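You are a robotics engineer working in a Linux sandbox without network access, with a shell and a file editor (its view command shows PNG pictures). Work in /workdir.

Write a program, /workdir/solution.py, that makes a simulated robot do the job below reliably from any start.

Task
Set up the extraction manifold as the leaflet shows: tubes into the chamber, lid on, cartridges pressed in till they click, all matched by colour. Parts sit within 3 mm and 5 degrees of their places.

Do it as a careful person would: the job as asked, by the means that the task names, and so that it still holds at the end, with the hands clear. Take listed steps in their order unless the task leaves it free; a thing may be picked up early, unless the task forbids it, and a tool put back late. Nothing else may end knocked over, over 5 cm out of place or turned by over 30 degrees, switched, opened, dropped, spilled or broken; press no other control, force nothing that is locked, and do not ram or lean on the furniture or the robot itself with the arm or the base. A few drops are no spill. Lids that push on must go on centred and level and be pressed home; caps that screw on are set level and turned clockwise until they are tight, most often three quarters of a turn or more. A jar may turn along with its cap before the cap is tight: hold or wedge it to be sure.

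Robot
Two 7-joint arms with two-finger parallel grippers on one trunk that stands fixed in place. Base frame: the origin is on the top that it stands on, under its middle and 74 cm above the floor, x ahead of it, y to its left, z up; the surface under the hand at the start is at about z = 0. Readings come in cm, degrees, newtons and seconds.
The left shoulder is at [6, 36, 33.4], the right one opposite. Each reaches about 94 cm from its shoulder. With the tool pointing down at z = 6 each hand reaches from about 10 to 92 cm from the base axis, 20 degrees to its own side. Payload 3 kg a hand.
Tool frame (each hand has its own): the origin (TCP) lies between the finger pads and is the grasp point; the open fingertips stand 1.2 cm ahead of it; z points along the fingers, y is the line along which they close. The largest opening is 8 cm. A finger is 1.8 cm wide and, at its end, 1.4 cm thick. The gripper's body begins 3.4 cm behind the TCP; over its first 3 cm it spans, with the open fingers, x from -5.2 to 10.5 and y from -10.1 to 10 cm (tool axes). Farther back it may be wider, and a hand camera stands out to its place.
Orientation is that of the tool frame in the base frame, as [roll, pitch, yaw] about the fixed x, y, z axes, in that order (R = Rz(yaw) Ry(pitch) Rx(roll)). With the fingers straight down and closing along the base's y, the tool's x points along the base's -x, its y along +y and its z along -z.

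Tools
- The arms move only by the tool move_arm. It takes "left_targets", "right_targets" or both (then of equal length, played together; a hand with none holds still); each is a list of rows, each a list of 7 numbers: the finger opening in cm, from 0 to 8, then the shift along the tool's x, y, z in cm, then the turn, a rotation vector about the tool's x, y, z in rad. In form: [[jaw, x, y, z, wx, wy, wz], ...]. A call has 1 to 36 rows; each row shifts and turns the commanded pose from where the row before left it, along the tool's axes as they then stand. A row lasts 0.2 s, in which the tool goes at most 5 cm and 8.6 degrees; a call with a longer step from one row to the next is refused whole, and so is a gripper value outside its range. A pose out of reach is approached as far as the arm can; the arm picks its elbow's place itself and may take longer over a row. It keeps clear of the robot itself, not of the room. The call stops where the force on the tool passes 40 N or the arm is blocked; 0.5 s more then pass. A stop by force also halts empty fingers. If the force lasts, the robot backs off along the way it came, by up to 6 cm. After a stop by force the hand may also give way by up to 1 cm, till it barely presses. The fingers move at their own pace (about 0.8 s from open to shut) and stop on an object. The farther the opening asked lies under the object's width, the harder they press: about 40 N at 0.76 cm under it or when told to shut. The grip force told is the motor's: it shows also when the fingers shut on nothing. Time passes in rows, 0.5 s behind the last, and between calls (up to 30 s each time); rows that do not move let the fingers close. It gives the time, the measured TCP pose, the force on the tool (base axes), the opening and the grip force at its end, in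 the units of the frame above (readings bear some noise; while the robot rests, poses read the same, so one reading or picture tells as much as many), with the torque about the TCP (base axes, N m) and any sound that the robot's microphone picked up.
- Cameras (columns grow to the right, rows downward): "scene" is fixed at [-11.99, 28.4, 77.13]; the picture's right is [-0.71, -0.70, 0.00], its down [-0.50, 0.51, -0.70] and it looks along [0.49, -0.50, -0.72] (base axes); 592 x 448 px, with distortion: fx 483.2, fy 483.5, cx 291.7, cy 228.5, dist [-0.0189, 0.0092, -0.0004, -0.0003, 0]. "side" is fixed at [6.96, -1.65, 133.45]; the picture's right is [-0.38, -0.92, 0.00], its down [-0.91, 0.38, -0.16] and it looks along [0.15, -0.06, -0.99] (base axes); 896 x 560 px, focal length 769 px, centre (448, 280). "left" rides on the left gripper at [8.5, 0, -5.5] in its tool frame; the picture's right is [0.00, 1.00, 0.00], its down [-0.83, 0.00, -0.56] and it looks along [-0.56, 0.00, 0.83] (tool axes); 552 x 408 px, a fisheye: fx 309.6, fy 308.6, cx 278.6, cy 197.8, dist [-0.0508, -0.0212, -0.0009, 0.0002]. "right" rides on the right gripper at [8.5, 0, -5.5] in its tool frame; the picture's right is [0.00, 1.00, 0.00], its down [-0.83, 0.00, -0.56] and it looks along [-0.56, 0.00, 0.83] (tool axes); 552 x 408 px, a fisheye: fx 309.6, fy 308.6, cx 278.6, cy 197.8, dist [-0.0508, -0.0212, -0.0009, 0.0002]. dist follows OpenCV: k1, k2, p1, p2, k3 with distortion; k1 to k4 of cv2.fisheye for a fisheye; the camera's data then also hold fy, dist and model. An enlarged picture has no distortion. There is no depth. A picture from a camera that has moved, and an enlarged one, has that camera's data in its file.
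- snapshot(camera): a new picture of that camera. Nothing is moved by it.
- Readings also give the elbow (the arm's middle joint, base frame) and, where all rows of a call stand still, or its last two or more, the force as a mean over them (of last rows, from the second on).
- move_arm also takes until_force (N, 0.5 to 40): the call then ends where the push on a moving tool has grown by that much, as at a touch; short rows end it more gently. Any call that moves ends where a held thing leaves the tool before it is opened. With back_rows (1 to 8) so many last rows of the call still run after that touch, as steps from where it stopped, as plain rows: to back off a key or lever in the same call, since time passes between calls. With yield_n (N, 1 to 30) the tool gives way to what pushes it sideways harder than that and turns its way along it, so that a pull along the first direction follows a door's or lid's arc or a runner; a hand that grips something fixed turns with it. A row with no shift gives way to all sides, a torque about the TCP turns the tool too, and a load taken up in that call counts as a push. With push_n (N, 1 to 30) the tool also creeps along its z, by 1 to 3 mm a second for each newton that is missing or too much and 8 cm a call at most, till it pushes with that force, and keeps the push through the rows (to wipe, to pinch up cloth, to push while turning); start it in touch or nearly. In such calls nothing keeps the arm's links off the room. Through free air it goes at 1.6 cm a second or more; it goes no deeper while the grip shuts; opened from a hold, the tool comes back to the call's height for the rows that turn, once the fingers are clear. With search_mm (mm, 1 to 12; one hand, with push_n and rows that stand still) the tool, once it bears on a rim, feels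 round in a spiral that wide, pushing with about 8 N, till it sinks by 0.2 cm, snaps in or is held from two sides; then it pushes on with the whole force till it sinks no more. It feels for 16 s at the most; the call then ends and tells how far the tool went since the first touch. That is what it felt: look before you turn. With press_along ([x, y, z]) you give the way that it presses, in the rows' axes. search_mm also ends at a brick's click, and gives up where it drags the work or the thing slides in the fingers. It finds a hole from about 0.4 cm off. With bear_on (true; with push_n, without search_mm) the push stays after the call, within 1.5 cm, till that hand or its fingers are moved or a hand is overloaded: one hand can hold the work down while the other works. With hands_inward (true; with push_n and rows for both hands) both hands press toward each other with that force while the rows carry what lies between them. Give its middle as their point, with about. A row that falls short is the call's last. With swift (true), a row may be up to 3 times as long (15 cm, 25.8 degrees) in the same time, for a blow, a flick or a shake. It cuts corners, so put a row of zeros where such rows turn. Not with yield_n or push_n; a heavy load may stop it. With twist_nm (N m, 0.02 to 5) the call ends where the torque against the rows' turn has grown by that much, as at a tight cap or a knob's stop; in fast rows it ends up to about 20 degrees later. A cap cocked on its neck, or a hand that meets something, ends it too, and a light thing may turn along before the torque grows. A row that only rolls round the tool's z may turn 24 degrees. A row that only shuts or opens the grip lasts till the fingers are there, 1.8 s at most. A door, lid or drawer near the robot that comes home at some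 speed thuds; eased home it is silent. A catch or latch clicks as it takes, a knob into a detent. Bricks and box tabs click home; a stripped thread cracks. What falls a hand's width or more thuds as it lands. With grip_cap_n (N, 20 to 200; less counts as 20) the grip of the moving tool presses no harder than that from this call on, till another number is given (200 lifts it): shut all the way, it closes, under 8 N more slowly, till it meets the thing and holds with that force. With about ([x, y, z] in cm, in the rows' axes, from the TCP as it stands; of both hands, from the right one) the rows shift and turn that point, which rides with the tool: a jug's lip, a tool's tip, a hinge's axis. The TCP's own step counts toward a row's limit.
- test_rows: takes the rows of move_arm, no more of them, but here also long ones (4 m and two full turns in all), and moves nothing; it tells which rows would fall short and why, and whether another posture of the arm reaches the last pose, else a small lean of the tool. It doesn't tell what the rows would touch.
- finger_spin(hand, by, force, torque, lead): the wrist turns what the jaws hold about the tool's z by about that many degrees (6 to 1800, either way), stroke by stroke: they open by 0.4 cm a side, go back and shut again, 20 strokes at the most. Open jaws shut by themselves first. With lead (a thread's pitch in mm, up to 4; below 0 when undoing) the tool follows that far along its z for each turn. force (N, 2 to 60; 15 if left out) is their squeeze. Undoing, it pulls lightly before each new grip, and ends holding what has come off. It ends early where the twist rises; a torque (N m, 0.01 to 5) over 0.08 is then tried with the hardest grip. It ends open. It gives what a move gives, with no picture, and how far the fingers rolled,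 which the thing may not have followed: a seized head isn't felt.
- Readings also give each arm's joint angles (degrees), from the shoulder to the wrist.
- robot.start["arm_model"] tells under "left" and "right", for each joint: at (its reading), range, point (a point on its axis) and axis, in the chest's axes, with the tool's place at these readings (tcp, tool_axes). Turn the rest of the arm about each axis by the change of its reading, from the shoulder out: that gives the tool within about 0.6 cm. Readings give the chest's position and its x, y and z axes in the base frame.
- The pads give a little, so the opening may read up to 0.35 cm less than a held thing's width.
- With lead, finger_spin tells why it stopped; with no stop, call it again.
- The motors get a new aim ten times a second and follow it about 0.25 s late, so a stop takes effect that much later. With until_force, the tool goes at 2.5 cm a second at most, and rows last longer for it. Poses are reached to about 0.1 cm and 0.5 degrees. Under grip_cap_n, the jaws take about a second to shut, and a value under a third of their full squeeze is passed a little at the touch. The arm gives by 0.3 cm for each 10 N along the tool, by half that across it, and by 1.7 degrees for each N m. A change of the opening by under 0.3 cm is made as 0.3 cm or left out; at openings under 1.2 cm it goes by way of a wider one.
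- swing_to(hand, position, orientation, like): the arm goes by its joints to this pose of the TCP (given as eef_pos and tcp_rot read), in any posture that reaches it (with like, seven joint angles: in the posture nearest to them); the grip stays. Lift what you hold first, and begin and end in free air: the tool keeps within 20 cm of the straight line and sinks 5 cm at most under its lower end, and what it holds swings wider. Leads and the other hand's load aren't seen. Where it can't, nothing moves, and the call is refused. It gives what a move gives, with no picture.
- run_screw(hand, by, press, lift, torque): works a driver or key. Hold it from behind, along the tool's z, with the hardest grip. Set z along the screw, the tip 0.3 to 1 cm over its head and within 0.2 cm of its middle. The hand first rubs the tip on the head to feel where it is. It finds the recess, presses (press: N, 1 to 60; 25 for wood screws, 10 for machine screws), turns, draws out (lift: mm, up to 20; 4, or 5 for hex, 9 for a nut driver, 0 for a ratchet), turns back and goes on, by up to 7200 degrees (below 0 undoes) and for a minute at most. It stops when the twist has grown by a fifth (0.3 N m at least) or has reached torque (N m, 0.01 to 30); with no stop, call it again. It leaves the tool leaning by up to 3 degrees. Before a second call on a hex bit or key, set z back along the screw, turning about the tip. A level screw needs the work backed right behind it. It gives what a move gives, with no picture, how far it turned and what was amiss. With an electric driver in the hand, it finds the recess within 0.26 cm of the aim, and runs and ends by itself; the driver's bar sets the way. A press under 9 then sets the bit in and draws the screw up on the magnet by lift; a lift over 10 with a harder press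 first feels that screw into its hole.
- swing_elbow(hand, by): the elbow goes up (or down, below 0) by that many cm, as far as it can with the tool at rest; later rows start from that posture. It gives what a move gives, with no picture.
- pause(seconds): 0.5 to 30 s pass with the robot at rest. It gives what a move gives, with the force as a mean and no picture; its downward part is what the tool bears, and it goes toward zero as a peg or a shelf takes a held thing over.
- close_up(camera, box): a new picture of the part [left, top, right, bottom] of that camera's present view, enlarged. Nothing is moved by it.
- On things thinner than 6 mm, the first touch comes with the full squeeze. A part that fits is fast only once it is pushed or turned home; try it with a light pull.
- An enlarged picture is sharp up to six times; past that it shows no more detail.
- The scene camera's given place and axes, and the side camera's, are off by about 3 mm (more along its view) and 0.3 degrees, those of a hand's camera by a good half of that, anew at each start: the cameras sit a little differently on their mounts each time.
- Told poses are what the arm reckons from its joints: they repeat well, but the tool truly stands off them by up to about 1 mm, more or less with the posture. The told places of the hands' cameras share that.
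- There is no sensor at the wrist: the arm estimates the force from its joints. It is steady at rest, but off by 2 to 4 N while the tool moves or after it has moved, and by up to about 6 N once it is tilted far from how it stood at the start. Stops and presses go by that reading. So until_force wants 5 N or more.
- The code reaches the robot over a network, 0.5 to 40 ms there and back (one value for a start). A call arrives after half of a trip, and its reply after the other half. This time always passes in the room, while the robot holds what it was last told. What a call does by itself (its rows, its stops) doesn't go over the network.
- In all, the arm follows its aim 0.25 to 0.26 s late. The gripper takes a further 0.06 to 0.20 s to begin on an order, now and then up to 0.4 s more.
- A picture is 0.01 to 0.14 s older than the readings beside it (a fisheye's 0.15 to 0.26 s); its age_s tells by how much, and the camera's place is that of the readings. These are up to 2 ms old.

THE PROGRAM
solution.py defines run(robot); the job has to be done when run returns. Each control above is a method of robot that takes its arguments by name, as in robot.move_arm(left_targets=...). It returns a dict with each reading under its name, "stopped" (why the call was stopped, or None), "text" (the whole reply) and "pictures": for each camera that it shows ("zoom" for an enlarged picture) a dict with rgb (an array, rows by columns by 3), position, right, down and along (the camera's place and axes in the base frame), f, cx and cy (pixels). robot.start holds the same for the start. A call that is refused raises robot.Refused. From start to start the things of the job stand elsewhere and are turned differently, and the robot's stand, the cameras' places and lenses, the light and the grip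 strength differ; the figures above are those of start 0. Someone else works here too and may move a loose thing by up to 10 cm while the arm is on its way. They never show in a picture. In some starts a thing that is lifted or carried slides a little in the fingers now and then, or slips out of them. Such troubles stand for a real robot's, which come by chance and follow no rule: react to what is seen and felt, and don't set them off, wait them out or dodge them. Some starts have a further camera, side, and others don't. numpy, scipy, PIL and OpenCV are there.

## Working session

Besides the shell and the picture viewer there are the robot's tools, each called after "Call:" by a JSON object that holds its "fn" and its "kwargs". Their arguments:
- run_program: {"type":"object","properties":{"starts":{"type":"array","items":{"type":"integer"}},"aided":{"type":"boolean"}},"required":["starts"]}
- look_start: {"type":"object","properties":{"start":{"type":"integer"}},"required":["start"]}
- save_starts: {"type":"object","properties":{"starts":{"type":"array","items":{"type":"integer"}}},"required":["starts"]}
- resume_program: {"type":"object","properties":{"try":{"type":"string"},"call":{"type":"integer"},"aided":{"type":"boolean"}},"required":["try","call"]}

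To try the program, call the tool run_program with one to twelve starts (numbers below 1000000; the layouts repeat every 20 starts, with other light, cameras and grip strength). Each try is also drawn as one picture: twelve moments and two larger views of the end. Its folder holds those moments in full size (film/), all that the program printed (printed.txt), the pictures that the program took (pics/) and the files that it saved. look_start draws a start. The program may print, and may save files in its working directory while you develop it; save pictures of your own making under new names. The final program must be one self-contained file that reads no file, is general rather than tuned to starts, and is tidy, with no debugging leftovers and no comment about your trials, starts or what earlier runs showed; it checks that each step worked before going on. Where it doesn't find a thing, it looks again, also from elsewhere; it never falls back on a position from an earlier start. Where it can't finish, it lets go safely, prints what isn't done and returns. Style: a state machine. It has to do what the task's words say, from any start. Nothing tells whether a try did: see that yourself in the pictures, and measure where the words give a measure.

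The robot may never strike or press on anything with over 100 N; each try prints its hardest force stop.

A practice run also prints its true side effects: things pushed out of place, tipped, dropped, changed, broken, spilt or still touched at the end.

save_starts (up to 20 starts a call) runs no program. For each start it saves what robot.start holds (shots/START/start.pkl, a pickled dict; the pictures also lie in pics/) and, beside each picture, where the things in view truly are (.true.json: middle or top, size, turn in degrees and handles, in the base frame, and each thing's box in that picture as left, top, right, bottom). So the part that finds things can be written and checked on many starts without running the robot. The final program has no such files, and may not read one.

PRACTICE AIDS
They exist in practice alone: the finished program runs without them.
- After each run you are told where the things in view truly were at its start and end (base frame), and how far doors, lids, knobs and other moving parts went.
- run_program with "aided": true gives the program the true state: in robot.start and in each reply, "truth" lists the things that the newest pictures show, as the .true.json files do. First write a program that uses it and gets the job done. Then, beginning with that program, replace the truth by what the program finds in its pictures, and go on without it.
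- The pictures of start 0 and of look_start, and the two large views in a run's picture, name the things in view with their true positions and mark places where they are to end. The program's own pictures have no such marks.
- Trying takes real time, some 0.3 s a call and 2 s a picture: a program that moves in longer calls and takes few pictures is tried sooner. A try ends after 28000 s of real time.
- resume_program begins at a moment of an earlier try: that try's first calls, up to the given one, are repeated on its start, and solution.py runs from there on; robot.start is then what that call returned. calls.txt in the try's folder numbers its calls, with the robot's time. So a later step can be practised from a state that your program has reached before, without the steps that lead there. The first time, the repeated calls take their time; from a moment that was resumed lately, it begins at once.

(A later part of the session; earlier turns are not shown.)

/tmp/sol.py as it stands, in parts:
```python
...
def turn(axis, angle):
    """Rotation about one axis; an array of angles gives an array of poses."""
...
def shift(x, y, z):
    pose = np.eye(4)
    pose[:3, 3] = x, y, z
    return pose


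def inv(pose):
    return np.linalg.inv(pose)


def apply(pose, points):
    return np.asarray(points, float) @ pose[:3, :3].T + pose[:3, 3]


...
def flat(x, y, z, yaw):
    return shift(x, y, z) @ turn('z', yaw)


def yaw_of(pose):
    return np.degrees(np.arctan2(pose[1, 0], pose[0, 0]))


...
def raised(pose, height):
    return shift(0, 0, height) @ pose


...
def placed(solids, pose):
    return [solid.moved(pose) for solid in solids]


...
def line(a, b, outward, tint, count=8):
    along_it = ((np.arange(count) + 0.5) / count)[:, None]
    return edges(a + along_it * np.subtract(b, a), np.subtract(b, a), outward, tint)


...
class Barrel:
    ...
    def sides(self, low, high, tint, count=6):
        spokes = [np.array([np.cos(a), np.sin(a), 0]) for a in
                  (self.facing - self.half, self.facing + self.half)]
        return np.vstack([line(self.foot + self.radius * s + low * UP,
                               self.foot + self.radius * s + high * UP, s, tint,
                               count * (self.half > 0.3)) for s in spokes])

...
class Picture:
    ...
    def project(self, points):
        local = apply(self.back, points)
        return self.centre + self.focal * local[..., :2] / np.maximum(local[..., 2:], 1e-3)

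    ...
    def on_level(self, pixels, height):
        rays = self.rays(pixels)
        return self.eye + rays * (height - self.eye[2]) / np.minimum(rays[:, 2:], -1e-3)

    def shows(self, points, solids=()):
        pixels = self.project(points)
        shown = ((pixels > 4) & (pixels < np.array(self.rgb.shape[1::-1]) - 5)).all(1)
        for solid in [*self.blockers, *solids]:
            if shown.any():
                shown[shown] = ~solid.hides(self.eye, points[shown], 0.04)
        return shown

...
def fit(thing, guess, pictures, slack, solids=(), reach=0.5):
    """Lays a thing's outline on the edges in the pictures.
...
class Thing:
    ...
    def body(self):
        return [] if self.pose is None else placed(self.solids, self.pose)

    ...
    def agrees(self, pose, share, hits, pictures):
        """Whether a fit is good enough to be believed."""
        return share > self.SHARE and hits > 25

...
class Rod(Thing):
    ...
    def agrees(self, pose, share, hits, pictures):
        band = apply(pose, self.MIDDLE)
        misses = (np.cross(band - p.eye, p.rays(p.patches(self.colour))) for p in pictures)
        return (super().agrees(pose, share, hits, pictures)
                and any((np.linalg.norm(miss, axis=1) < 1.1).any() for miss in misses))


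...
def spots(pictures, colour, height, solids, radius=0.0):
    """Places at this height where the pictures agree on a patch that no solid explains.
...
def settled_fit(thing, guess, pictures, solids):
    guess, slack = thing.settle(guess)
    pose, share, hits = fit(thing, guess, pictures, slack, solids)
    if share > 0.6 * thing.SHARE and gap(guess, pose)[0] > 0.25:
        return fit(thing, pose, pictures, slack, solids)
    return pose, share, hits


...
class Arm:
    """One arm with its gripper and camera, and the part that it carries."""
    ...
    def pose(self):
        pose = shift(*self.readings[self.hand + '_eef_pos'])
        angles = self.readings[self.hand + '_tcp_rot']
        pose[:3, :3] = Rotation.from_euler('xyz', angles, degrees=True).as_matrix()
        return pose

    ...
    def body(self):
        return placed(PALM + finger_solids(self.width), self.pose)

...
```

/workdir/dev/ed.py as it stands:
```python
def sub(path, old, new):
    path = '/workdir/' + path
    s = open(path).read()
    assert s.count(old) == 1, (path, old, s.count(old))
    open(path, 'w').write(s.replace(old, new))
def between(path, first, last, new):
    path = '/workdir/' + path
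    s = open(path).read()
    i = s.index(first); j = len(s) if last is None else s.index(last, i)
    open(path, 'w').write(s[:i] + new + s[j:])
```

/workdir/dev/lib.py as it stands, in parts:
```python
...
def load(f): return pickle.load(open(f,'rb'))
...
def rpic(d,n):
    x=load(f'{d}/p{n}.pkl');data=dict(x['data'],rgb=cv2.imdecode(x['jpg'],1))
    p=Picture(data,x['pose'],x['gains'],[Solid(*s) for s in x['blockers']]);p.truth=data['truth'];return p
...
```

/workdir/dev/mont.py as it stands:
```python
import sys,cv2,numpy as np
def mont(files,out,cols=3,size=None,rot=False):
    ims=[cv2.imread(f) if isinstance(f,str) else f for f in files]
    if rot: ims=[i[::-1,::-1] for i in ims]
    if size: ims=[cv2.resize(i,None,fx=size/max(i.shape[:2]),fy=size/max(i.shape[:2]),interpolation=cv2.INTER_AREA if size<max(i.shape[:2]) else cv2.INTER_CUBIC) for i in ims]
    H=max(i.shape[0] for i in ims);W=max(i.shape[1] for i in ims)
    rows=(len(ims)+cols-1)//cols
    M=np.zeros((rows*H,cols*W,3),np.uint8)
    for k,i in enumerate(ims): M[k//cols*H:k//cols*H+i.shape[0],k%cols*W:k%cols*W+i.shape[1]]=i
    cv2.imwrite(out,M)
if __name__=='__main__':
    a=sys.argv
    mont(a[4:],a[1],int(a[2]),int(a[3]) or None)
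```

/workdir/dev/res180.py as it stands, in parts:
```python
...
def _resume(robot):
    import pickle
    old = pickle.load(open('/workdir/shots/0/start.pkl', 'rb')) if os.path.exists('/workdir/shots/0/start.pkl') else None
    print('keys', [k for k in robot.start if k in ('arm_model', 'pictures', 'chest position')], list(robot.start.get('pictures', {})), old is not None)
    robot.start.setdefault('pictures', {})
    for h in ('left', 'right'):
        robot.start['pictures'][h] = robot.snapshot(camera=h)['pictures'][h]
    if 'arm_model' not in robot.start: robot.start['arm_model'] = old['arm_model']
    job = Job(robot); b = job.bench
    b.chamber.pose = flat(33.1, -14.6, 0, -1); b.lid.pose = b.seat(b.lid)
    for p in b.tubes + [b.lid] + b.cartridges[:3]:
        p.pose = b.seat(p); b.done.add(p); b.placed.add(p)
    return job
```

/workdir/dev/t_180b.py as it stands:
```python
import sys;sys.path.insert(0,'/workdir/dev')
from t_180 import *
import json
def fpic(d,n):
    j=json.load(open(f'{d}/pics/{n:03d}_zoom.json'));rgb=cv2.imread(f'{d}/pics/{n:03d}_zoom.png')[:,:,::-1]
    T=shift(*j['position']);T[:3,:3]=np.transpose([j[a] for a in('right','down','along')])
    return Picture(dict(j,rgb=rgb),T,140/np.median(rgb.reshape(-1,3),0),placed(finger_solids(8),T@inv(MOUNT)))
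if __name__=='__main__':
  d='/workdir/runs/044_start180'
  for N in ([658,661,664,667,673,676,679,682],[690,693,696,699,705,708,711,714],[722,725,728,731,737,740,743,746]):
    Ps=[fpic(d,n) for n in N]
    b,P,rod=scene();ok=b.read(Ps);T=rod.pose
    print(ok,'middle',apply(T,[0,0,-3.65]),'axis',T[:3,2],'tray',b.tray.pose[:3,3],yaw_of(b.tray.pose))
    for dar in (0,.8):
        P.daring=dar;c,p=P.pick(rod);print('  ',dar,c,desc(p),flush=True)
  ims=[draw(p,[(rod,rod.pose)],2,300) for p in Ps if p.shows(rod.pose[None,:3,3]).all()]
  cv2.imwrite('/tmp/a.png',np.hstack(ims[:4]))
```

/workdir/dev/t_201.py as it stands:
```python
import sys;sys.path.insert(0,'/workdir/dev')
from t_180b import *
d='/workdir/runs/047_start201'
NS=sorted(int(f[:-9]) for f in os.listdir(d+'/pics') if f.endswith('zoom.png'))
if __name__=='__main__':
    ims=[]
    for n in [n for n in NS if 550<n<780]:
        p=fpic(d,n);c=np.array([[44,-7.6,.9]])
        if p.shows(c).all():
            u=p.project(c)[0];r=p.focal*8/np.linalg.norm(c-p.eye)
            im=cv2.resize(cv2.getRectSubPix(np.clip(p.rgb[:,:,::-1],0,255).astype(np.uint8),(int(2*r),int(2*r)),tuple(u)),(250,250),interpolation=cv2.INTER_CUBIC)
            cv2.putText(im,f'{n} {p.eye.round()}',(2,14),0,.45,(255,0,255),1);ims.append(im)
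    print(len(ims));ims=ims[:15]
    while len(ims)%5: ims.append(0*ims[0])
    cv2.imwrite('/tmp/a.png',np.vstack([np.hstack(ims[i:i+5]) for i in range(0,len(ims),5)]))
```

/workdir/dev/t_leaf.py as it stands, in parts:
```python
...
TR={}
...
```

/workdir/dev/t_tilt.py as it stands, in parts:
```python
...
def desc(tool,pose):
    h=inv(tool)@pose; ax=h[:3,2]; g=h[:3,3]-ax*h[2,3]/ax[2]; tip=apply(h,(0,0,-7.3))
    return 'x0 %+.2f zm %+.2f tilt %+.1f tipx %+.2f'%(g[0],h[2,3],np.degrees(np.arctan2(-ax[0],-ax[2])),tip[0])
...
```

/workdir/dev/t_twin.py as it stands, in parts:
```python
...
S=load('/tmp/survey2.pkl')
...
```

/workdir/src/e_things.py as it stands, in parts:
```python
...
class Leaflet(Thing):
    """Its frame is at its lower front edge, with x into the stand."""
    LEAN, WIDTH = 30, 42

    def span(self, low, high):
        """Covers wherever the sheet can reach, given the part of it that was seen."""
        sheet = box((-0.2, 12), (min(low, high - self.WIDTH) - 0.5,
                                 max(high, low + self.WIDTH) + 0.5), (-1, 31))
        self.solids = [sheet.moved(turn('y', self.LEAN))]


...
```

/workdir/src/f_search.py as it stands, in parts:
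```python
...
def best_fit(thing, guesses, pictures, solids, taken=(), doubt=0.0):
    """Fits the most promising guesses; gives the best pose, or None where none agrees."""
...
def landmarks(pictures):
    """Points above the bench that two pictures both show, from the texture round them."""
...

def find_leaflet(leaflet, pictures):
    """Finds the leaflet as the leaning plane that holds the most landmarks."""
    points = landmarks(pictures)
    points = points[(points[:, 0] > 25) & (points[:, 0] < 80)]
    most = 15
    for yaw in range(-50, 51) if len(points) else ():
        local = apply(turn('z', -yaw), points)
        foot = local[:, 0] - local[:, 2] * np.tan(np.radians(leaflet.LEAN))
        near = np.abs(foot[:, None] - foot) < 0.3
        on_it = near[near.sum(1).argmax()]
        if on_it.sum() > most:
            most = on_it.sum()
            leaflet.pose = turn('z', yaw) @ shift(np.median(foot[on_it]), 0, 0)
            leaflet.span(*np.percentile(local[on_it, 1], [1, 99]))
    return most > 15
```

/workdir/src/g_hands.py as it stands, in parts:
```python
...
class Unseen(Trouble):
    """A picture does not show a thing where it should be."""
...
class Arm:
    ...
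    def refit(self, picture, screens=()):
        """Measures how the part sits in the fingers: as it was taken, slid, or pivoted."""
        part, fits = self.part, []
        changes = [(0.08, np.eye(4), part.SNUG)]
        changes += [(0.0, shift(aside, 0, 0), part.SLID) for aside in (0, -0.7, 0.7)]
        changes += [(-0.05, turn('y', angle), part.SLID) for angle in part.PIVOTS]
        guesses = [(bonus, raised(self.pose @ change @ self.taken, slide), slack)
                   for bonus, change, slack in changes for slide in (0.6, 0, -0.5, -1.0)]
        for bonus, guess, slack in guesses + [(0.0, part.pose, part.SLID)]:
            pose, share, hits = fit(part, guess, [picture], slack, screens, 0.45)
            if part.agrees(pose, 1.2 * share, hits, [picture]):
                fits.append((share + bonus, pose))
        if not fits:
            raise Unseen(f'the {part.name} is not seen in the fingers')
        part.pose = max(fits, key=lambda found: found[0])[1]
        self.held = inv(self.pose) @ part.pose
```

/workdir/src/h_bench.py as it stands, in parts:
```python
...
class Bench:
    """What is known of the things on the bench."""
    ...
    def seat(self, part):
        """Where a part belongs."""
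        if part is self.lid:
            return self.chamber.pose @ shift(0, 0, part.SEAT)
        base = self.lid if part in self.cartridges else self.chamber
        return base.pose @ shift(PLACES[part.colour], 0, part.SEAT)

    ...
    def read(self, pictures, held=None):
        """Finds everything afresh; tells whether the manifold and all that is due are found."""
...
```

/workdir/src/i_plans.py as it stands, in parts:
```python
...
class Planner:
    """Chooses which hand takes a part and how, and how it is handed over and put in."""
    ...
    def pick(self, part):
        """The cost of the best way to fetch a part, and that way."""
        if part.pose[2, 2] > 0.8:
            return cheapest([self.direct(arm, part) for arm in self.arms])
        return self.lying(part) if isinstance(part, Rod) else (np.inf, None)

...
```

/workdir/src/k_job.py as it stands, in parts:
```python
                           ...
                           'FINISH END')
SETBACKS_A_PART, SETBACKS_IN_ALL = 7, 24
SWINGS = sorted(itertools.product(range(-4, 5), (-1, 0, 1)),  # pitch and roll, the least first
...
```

```bash
cd /workdir && export OMP_NUM_THREADS=1 OPENBLAS_NUM_THREADS=1 && python3 - <<'E'
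exec(open('dev/ed.py').read())
sub('src/e_things.py',"""    LEAN, WIDTH = 30, 42

""","""    LEAN, WIDTH, LENGTH, SHARE = 30, 42, 29.7, 0.62

    def outline(self, eye):
        side = self.LENGTH * turn('y', self.LEAN)[:3, 2]
        corners = np.array([[0, -0.5, 0], [0, 0.5, 0]]) * self.WIDTH
        return np.vstack([line(corner, corner + side, corner, 'any', 30) for corner in corners])

""")
s=open('src/f_search.py').read();i=s.index('def find_leaflet')
open('src/f_search.py','w').write(s[:i]+'''def find_leaflet(leaflet, pictures):
    """Finds the leaflet as the leaning plane with the most landmarks, and then its sides."""
    points = landmarks(pictures)
    points = points[(points[:, 0] > 25) & (points[:, 0] < 80)]
    most, seen = 15, None
    for yaw in range(-50, 51) if len(points) else ():
        local = apply(turn('z', -yaw), points)
        foot = local[:, 0] - local[:, 2] * np.tan(np.radians(leaflet.LEAN))
        near = np.abs(foot[:, None] - foot) < 0.3
        on_it = near[near.sum(1).argmax()]
        if on_it.sum() > most:
            most, seen = on_it.sum(), np.percentile(local[on_it, 1], [1, 99])
            leaflet.pose = turn('z', yaw) @ shift(np.median(foot[on_it]), 0, 0)
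    if seen is not None:
        half = leaflet.WIDTH / 2
        guesses = [leaflet.pose @ shift(0, y, 0)
                   for y in np.arange(seen[1] - half, seen[0] + half, 0.25)]
        if (pose := best_fit(leaflet, guesses, pictures, ())) is not None:
            leaflet.pose, seen = pose, (-half, half)
        leaflet.span(*seen)
''')
E
cat > dev/t_leaf2.py <<'E'
import sys;sys.path.insert(0,'/workdir/dev')
from t_leaf import *
def one(a):
    d,N=a;s=int(d.split('start')[1])%20;P=[rpic(d,int(n)) for n in N.split(',')];L=Leaflet('l');t=time.time();find_leaflet(L,P)
    if L.pose is None: return print(d[-12:],'none',len(P))
    so=L.solids[0];c=apply(inv(L.pose),TR[s]);r=[so.low[1]-c[1],so.high[1]-c[1],c[0],time.time()-t]
    if r[0]>-21.1 or r[1]<21.1 or r[1]-r[0]>43.1 or abs(c[0]-10)>.6: print(d[-12:],len(P),np.round(r,1))
    return r
if __name__=='__main__':
    from multiprocessing import Pool
    D=[(d,N) for a in sys.argv[1:] for d in sorted(glob.glob(f'/workdir/runs/{a}*')) if os.path.exists(d+'/fits.pkl') for N in re.findall(r'  read \[([\d, ]+)\]',open(d+'/log.txt').read())]
    A=np.array([r for r in Pool(2).map(one,D,1) if r]);print(len(A));print(np.percentile(A,[0,5,50,95,100],axis=0).round(2))
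E
python3 dev/t_leaf2.py 028 030 031 037 038 042 043 046
cat > dev/t_201b.py <<'E'
import sys;sys.path.insert(0,'/workdir/dev')
from t_201 import *
def scene1():
    s=1;b=Bench();r=R(s);rd=dict(r.start);arms=[Arm(r,h,rd) for h in('right','left')];P=Planner(b,arms)
    for t in b.things: t.pose=S[s][t.name][0]
    b.leaflet.solids=S[s]['leaflet'][1]
    for p in b.tubes+[b.lid]+b.cartridges[1:]:
        p.pose=b.seat(p);b.done.add(p);b.placed.add(p)
    return b,P,b.cartridges[0]
for N in ((555,558,561,565,571,574,577,580),(588,591,594,597,603,606,609,612),(615,619,622,625,631,634,637,640)):
    b,P,rod=scene1();ok=b.read([fpic(d,n) for n in N]);so=b.leaflet.solids[0]
    print(ok,'leaflet',round(so.high[1]-so.low[1],1),None if rod.pose is None else (apply(rod.pose,[0,0,-3.65]),rod.pose[:3,2]))
    for dar in (0,.27,.54,.8) if rod.pose is not None else ():
        P.daring=dar;c,p=P.pick(rod);print('  ',dar,round(c,1),desc(p),flush=True)
E
python3 dev/t_201b.py
```

```text
148
[[-58.5   16.19   9.54   0.34]
 [-21.6   21.4    9.68   0.49]
 [-21.49  21.51   9.88   0.82]
 [-21.37  21.63  10.36   2.76]
 [-21.3   21.7   10.48   6.88]]
False leaflet 47.3 None
True leaflet 43.0 (array([43.927, -7.36 ,  0.98 ]), array([ 0.945, -0.327,  0.008]))
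   0 6.8 r105/d5.6/b0.77/o2.8/r15
   0.27 4.9 l90/d5.9/b0.65/o2.8/r0
   0.54 3.6 l90/d5.9/b0.65/o2.8/r0
   0.8 3.0 l90/d5.9/b0.50/o2.8/r0
False leaflet 43.0 None
```

```bash
cd /workdir && export OMP_NUM_THREADS=1 OPENBLAS_NUM_THREADS=1 && sed -i 's/np.round(r,1))/np.round(r,1),N,flush=True)/; s/len(P))$/len(P),flush=True)/' dev/t_leaf2.py && python3 dev/t_leaf2.py 028 030 031 037 038 042 043 046 | cut -c1-150
python3 - <<'E'
import sys;sys.path.insert(0,'/workdir/dev')
from t_201 import *
import lib
b=Bench();rod=b.cartridges[0];T=flat(43.93,-7.36,.95,-19)@turn('y',88.5)@shift(0,0,3.65)
for N in ((555,558,561,565,571,574,577,580),(588,591,594,597,603,606,609,612),(615,619,622,625,631,634,637,640)):
    Ps=[fpic(d,n) for n in N];L=b.leaflet;find_leaflet(L,Ps);band=apply(T,[rod.MIDDLE])
    print(N[0],'leaflet',L.pose[:3,3].round(1),round(yaw_of(L.pose),1),'shows',[int(p.shows(band,L.body())[0]) for p in Ps],'ground',[int(p.shows(p.on_level(p.project(band),0),L.body())[0]) for p in Ps])
    print('   spots',[s.round(1) for s in spots(Ps,'blue',1.0,L.body()) if np.linalg.norm(s-band)<3],'fit',np.round(settled_fit(rod,T,Ps,L.body())[1:],2))
E
```

```text
031_start121 none 4
031_start121 none 4
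042_start163 8 [-58.5  16.2  10.2   0.5] 12, 15, 18, 21, 29, 32, 35, 38
148
[[-58.5   16.19   9.54   0.35]
 [-21.6   21.4    9.68   0.46]
 [-21.49  21.51   9.88   0.81]
 [-21.37  21.63  10.36   2.74]
 [-21.3   21.7   10.48   6.29]]
555 leaflet [43.6 -8.5  0. ] -11.0 shows [0, 0, 0, 0, 0, 0, 0, 0] ground [0, 0, 0, 0, 0, 0, 0, 0]
   spots [] fit [  0.59 142.05]
588 leaflet [48.  14.1 -0. ] -10.7 shows [1, 1, 1, 0, 0, 0, 0, 1] ground [0, 0, 1, 0, 0, 0, 0, 1]
   spots [array([44.9, -7.9,  1. ])] fit [  0.78 333.77]
615 leaflet [43.4 -8.4  0. ] -11.0 shows [0, 0, 0, 0, 0, 0, 0, 0] ground [0, 0, 0, 0, 0, 0, 0, 0]
   spots [] fit [  0.67 172.98]
```

```bash
cd /workdir && export OMP_NUM_THREADS=1 OPENBLAS_NUM_THREADS=1 && python3 - <<'E'
exec(open('dev/ed.py').read())
s=open('src/f_search.py').read();i=s.index('def find_leaflet')
open('src/f_search.py','w').write(s[:i]+'''def find_leaflet(leaflet, pictures):
    """Finds the leaflet as the leaning plane with the most landmarks, and then its sides."""
    points = landmarks(pictures)
    points = points[(points[:, 0] > 25) & (points[:, 0] < 80)]
    most, half = 15, leaflet.WIDTH / 2
    for yaw in range(-50, 51) if len(points) else ():
        local = apply(turn('z', -yaw), points)
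        foot = local[:, 0] - local[:, 2] * np.tan(np.radians(leaflet.LEAN))
        near = np.abs(foot[:, None] - foot) < 0.3
        on_it = near[near.sum(1).argmax()]
        if on_it.sum() > most:
            most, middle = on_it.sum(), np.median(local[on_it, 1])
            leaflet.pose = turn('z', yaw) @ shift(np.median(foot[on_it]), middle, 0)
            leaflet.span(*np.percentile(local[on_it, 1] - middle, [1, 99]))
    if most > 15:
        guesses = [leaflet.pose @ shift(0, y, 0) for y in np.arange(-half, half, 0.25)]
        if (pose := best_fit(leaflet, guesses, pictures, ())) is not None:
            leaflet.pose = pose
            leaflet.span(-half, half)
''')
E
python3 dev/t_leaf2.py 028 030 031 037 038 042 043 046 | cut -c1-150; python3 dev/t_201b.py
```

```text
031_start121 none 4
031_start121 none 4
148
[[-21.64  21.36   9.54   0.94]
 [-21.59  21.41   9.68   1.02]
 [-21.49  21.51   9.89   1.85]
 [-21.37  21.63  10.36   5.09]
 [-21.3   21.7   10.48   9.21]]
True leaflet 43.0 (array([44.061, -7.543,  0.903]), array([ 0.957, -0.288,  0.038]))
   0 14.0 r105/d5.6/b0.77/o2.8/r17
   0.27 5.5 l90/d5.9/b0.65/o2.8/r2
   0.54 4.0 l90/d5.9/b0.65/o2.8/r2
   0.8 3.5 l90/d5.9/b0.65/o2.8/r2
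True leaflet 43.0 (array([43.927, -7.36 ,  0.982]), array([ 0.945, -0.327,  0.007]))
   0 6.8 r105/d6.1/b0.63/o2.8/r15
   0.27 5.0 l90/d5.9/b0.65/o2.8/r0
   0.54 3.6 l90/d5.9/b0.65/o2.8/r0
   0.8 3.0 l90/d5.9/b0.50/o2.8/r0
True leaflet 43.0 (array([43.939, -7.399,  0.992]), array([ 0.947, -0.322,  0.003]))
   0 6.5 r105/d6.1/b0.63/o2.8/r15
   0.27 5.7 r105/d5.6/b0.63/o2.8/r15
   0.54 3.7 l90/d5.9/b0.65/o2.8/r0
   0.8 3.0 l90/d5.9/b0.50/o2.8/r0
```

```bash
cd /workdir && export OMP_NUM_THREADS=1 OPENBLAS_NUM_THREADS=1 && cat > dev/fshow.py <<'E'
import sys,os,json,cv2,numpy as np
d=sys.argv[1];lo,hi=int(sys.argv[2]),int(sys.argv[3]);cols=int(sys.argv[4]);sz=int(sys.argv[5]);ims=[]
for n in sorted(int(f[:-9]) for f in os.listdir(d+'/pics') if f.endswith('zoom.png')):
    j=json.load(open(f'{d}/pics/{n:03d}_zoom.json'))
    if lo<=n<=hi and j['position'][2]<42:
        im=cv2.imread(f'{d}/pics/{n:03d}_zoom.png');s=sz/max(im.shape[:2]);im=cv2.resize(im,None,fx=s,fy=s,interpolation=cv2.INTER_AREA)
        im=cv2.copyMakeBorder(im,0,sz-im.shape[0],0,sz-im.shape[1],0);cv2.putText(im,str(n),(2,14),0,.5,(255,0,255),2);ims.append(im)
while len(ims)%cols: ims.append(0*ims[0])
cv2.imwrite('/tmp/a.png',np.vstack([np.hstack(ims[i:i+cols]) for i in range(0,len(ims),cols)]));print(len(ims))
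E
python3 dev/fshow.py runs/047_start194 215 560 8 160
```

```text
48
```

View /tmp/a.png

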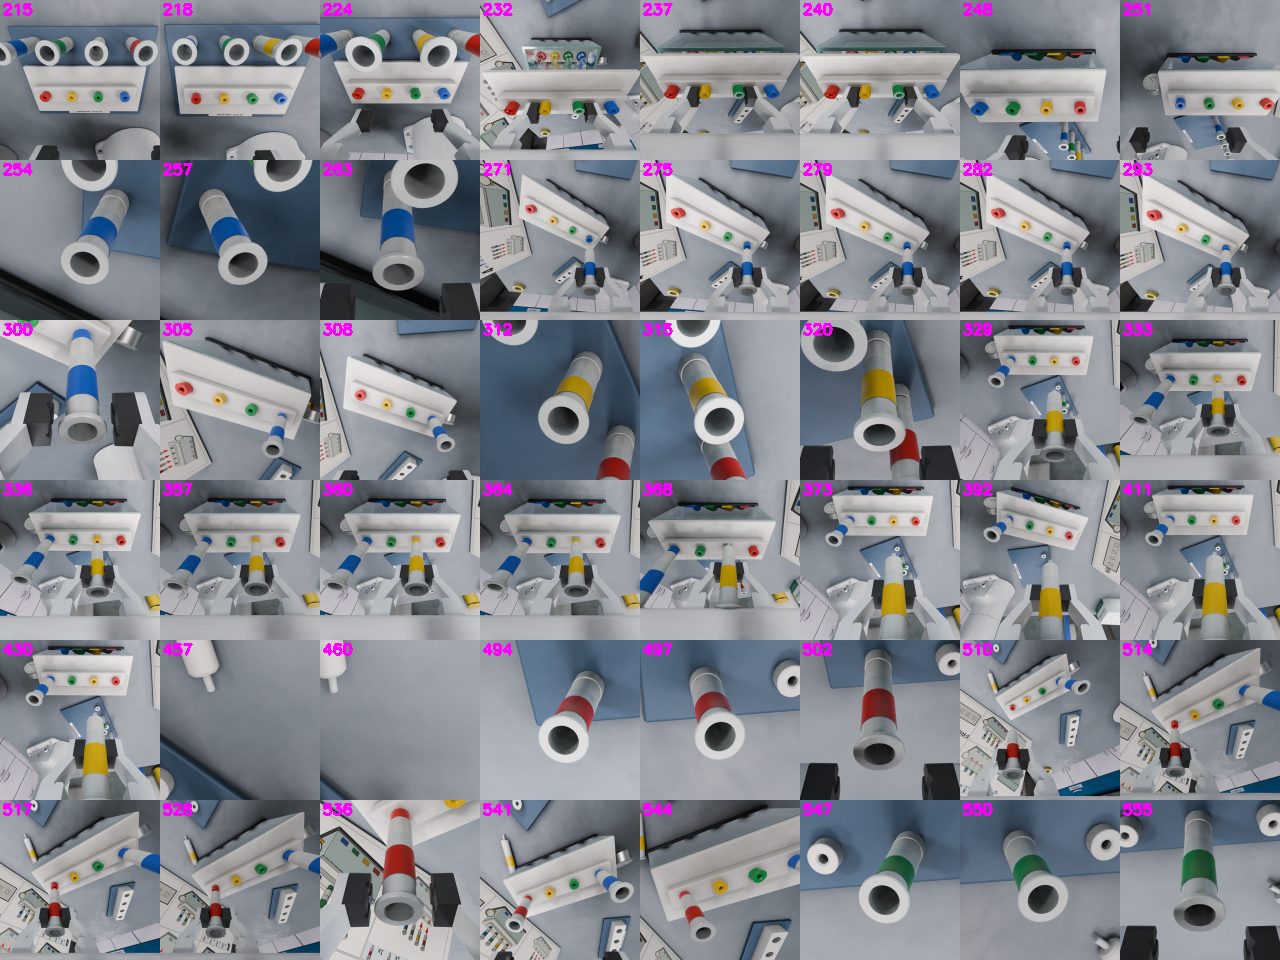

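```bash
cd /workdir && export OMP_NUM_THREADS=1 OPENBLAS_NUM_THREADS=1 && python3 - <<'E'
exec(open('dev/ed.py').read())
between('src/g_hands.py',"        guesses = [(bonus, raised(self.pose @ change @ self.taken, slide), slack)","        part.pose = max(fits, key=lambda found: found[0])[1]","""        for slides in ((0.6, 0, -0.5, -1.0), (1.2, 1.7, 2.2)):
            guesses = [(bonus, raised(self.pose @ change @ self.taken, slide), slack)
                       for bonus, change, slack in changes for slide in slides]
            for bonus, guess, slack in guesses + [(0.0, part.pose, part.SLID)]:
                pose, share, hits = fit(part, guess, [picture], slack, screens, 0.45)
                if part.agrees(pose, 1.2 * share, hits, [picture]):
                    fits.append((share + bonus, pose))
            if fits:
                break
        else:
            raise Unseen(f'the {part.name} is not seen in the fingers')
""")
sub('src/k_job.py',"SETBACKS_A_PART, SETBACKS_IN_ALL = 7, 24","SETBACKS_A_PART, SETBACKS_IN_ALL = 10, 28")
E
tail -24 src/g_hands.py; tail -2 runs/047_start203/calls.txt
cat > solution.py <<'E'
def run(robot):
    seen = {}
    for cam in ('scene', 'left', 'right'):
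        for t in robot.snapshot(camera=cam).get('truth') or []:
            if 'cartridge' in t['name'] or 'lid' in t['name']:
                seen[str(t['centre'])] = t
    for t in seen.values():
        print({k: v for k, v in t.items() if k not in ('box', 'size', 'handles')})
E
python3 dev/fshow.py runs/047_start203 380 520 8 160
```

```text
                   key=lambda found: found[1])[0]
        pose, share, _ = fit(pads, shift(*pose[:3, 3]), pictures, [0.18] * 6)
        if share > 0.8:
            self.mount, self.calibrated = self.mount @ inv(pose), True

    def refit(self, picture, screens=()):
        """Measures how the part sits in the fingers: as it was taken, slid, or pivoted."""
        part, fits = self.part, []
        changes = [(0.08, np.eye(4), part.SNUG)]
        changes += [(0.0, shift(aside, 0, 0), part.SLID) for aside in (0, -0.7, 0.7)]
        changes += [(-0.05, turn('y', angle), part.SLID) for angle in part.PIVOTS]
        for slides in ((0.6, 0, -0.5, -1.0), (1.2, 1.7, 2.2)):
            guesses = [(bonus, raised(self.pose @ change @ self.taken, slide), slack)
                       for bonus, change, slack in changes for slide in slides]
            for bonus, guess, slack in guesses + [(0.0, part.pose, part.SLID)]:
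                pose, share, hits = fit(part, guess, [picture], slack, screens, 0.45)
                if part.agrees(pose, 1.2 * share, hits, [picture]):
                    fits.append((share + bonus, pose))
            if fits:
                break
        else:
            raise Unseen(f'the {part.name} is not seen in the fingers')
        part.pose = max(fits, key=lambda found: found[0])[1]
        self.held = inv(self.pose) @ part.pose
466 813.6 s close_up
467 819.3 s move_arm
24
```

View /tmp/a.png

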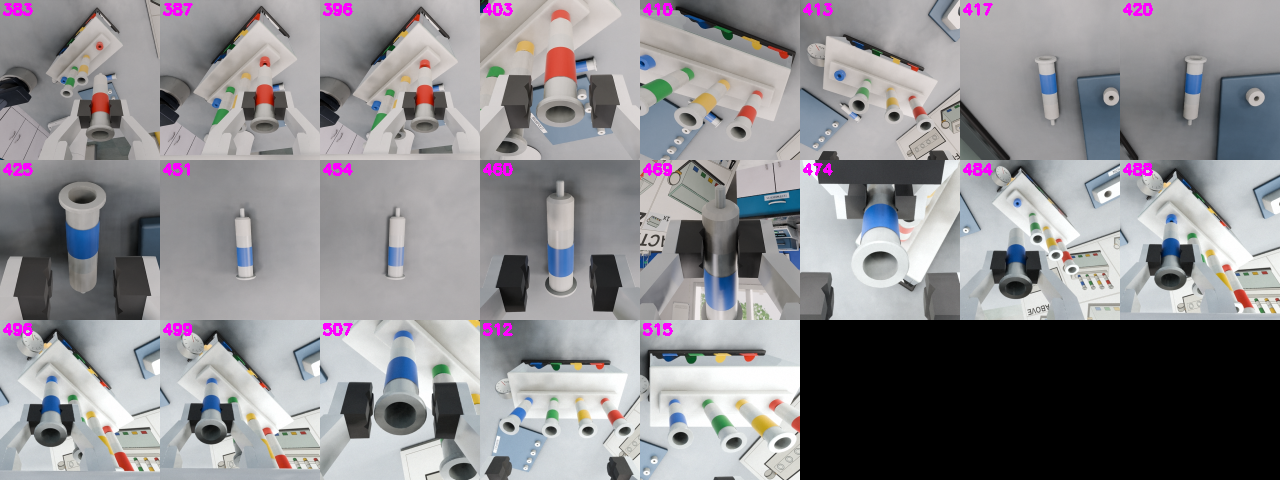

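```bash
cd /workdir && cat solution.py && ls && ls runs | tail -30 && wc -l src/*.py
```

```text
def run(robot):
    seen = {}
    for cam in ('scene', 'left', 'right'):
        for t in robot.snapshot(camera=cam).get('truth') or []:
            if 'cartridge' in t['name'] or 'lid' in t['name']:
                seen[str(t['centre'])] = t
    for t in seen.values():
        print({k: v for k, v in t.items() if k not in ('box', 'size', 'handles')})
build.sh
data
dev
lay.py
lay2.py
pics
runs
shots
solution.py
src
start0
043_start177
043_start178
043_start179
043_start191
044_start180
044_start181
044_start182
044_start183
044_start184
044_start185
044_start186
044_start187
044_start188
044_start189
044_start190
044_start192
045_start180
046_start180
047_start193
047_start194
047_start195
047_start196
047_start197
047_start198
047_start199
047_start200
047_start201
047_start202
047_start203
047_start204
   99 src/a_geometry.py
   85 src/b_arm.py
  101 src/c_solids.py
  189 src/d_pictures.py
  241 src/e_things.py
  163 src/f_search.py
  208 src/g_hands.py
  139 src/h_bench.py
  264 src/i_plans.py
  102 src/j_pilot.py
  396 src/k_job.py
 1987 total
```

Call:
{"fn": "resume_program", "kwargs": {"try": "047_start203", "call": 467, "aided": true}}

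```text
start 203: the program ran to its end; ended at 819 s after 3 calls; force stops 0; side effects: none; picture: runs/048_start203/film.png
truly, at the start (base frame, cm): manifold chamber middle [25.6, 4.9, 4.8], turned -151.0 degrees; collection tube middle [25.1, 36.1, 4.6], turned -75.0 degrees; collection tube middle [26.2, 31.8, 4.6], turned -75.0 degrees; collection tube middle [27.4, 27.6, 4.6], turned -75.0 degrees; collection tube middle [28.6, 23.4, 4.6], turned -75.0 degrees; manifold lid middle [22.8, -21.9, 2.6], turned -86.0 degrees; extraction cartridge middle [29.4, -8.4, 0.9], turned 85.0 degrees; extraction cartridge middle [29.5, -19.2, 4.7], turned -86.0 degrees; extraction cartridge middle [29.8, -23.6, 4.7], turned -86.0 degrees; extraction cartridge middle [31.7, -30.2, 1.6], turned -95.0 degrees; manifold leaflet middle [54.2, 16.3, 13.3], turned -81.0 degrees; label tape roll middle [59.0, 54.0, 1.0], turned -90.0 degrees; collection tube holder middle [26.8, 29.7, 1.7], turned -75.0 degrees; cartridge holder middle [24.4, -21.8, 1.0], turned -86.0 degrees
truly, at the end (base frame, cm): manifold chamber middle [25.6, 4.9, 4.8], turned -151.0 degrees; collection tube middle [25.4, 4.8, 4.8], turned -76.0 degrees; collection tube middle [32.4, 8.6, 4.8], turned -76.0 degrees; collection tube middle [21.9, 2.9, 4.8], turned -106.0 degrees; collection tube middle [28.9, 6.7, 4.8], turned -46.0 degrees; manifold lid middle [27.1, 5.8, 10.8], turned -152.0 degrees; extraction cartridge middle [21.8, 2.9, 15.4], turned 6.0 degrees; extraction cartridge middle [25.4, 4.8, 15.4], turned 115.0 degrees; extraction cartridge middle [28.9, 6.7, 15.4], turned -101.0 degrees; extraction cartridge middle [32.4, 8.6, 15.4], turned 84.0 degrees
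{'name': 'manifold lid', 'centre': [27.1, 5.8, 10.8], 'yaw': -152.0, 'tilt': 0, 'foot_top_z': [9.0, 12.6]}
{'name': 'extraction cartridge', 'centre': [21.8, 2.9, 15.4], 'yaw': 6.0, 'tilt': 1, 'foot_top_z': [11.7, 19.0]}
{'name': 'extraction cartridge', 'centre': [25.4, 4.8, 15.4], 'yaw': 115.0, 'tilt': 0, 'foot_top_z': [11.7, 19.0]}
{'name': 'extraction cartridge', 'centre': [28.9, 6.7, 15.4], 'yaw': -101.0, 'tilt': 0, 'foot_top_z': [11.7, 19.0]}
{'name': 'extraction cartridge', 'centre': [32.4, 8.6, 15.4], 'yaw': 84.0, 'tilt': 0, 'foot_top_z': [11.7, 19.0]}
```

```bash
cd /workdir && tail -22 runs/047_start203/calls.txt | cut -c1-260; cat runs/047_start203/printed.txt | tail -30; ls runs/047_start203
```

```text
446 788.1 s move_arm
447 789.1 s pause
448 789.2 s close_up
449 794.0 s move_arm
450 795.1 s pause
451 795.1 s close_up
452 800.5 s move_arm
453 801.7 s move_arm
454 802.5 s move_arm
455 803.6 s move_arm
456 805.0 s move_arm
457 806.0 s pause
458 806.0 s close_up
459 807.6 s move_arm
460 808.5 s move_arm
461 810.5 s move_arm
462 811.5 s pause
463 811.6 s close_up
464 812.5 s move_arm
465 813.6 s pause
466 813.6 s close_up
467 819.3 s move_arm
set_down: the right hand does not get where it is needed
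The manifold is set up.
calls.txt
film
film.png
pics
printed.txt
solution.py
```

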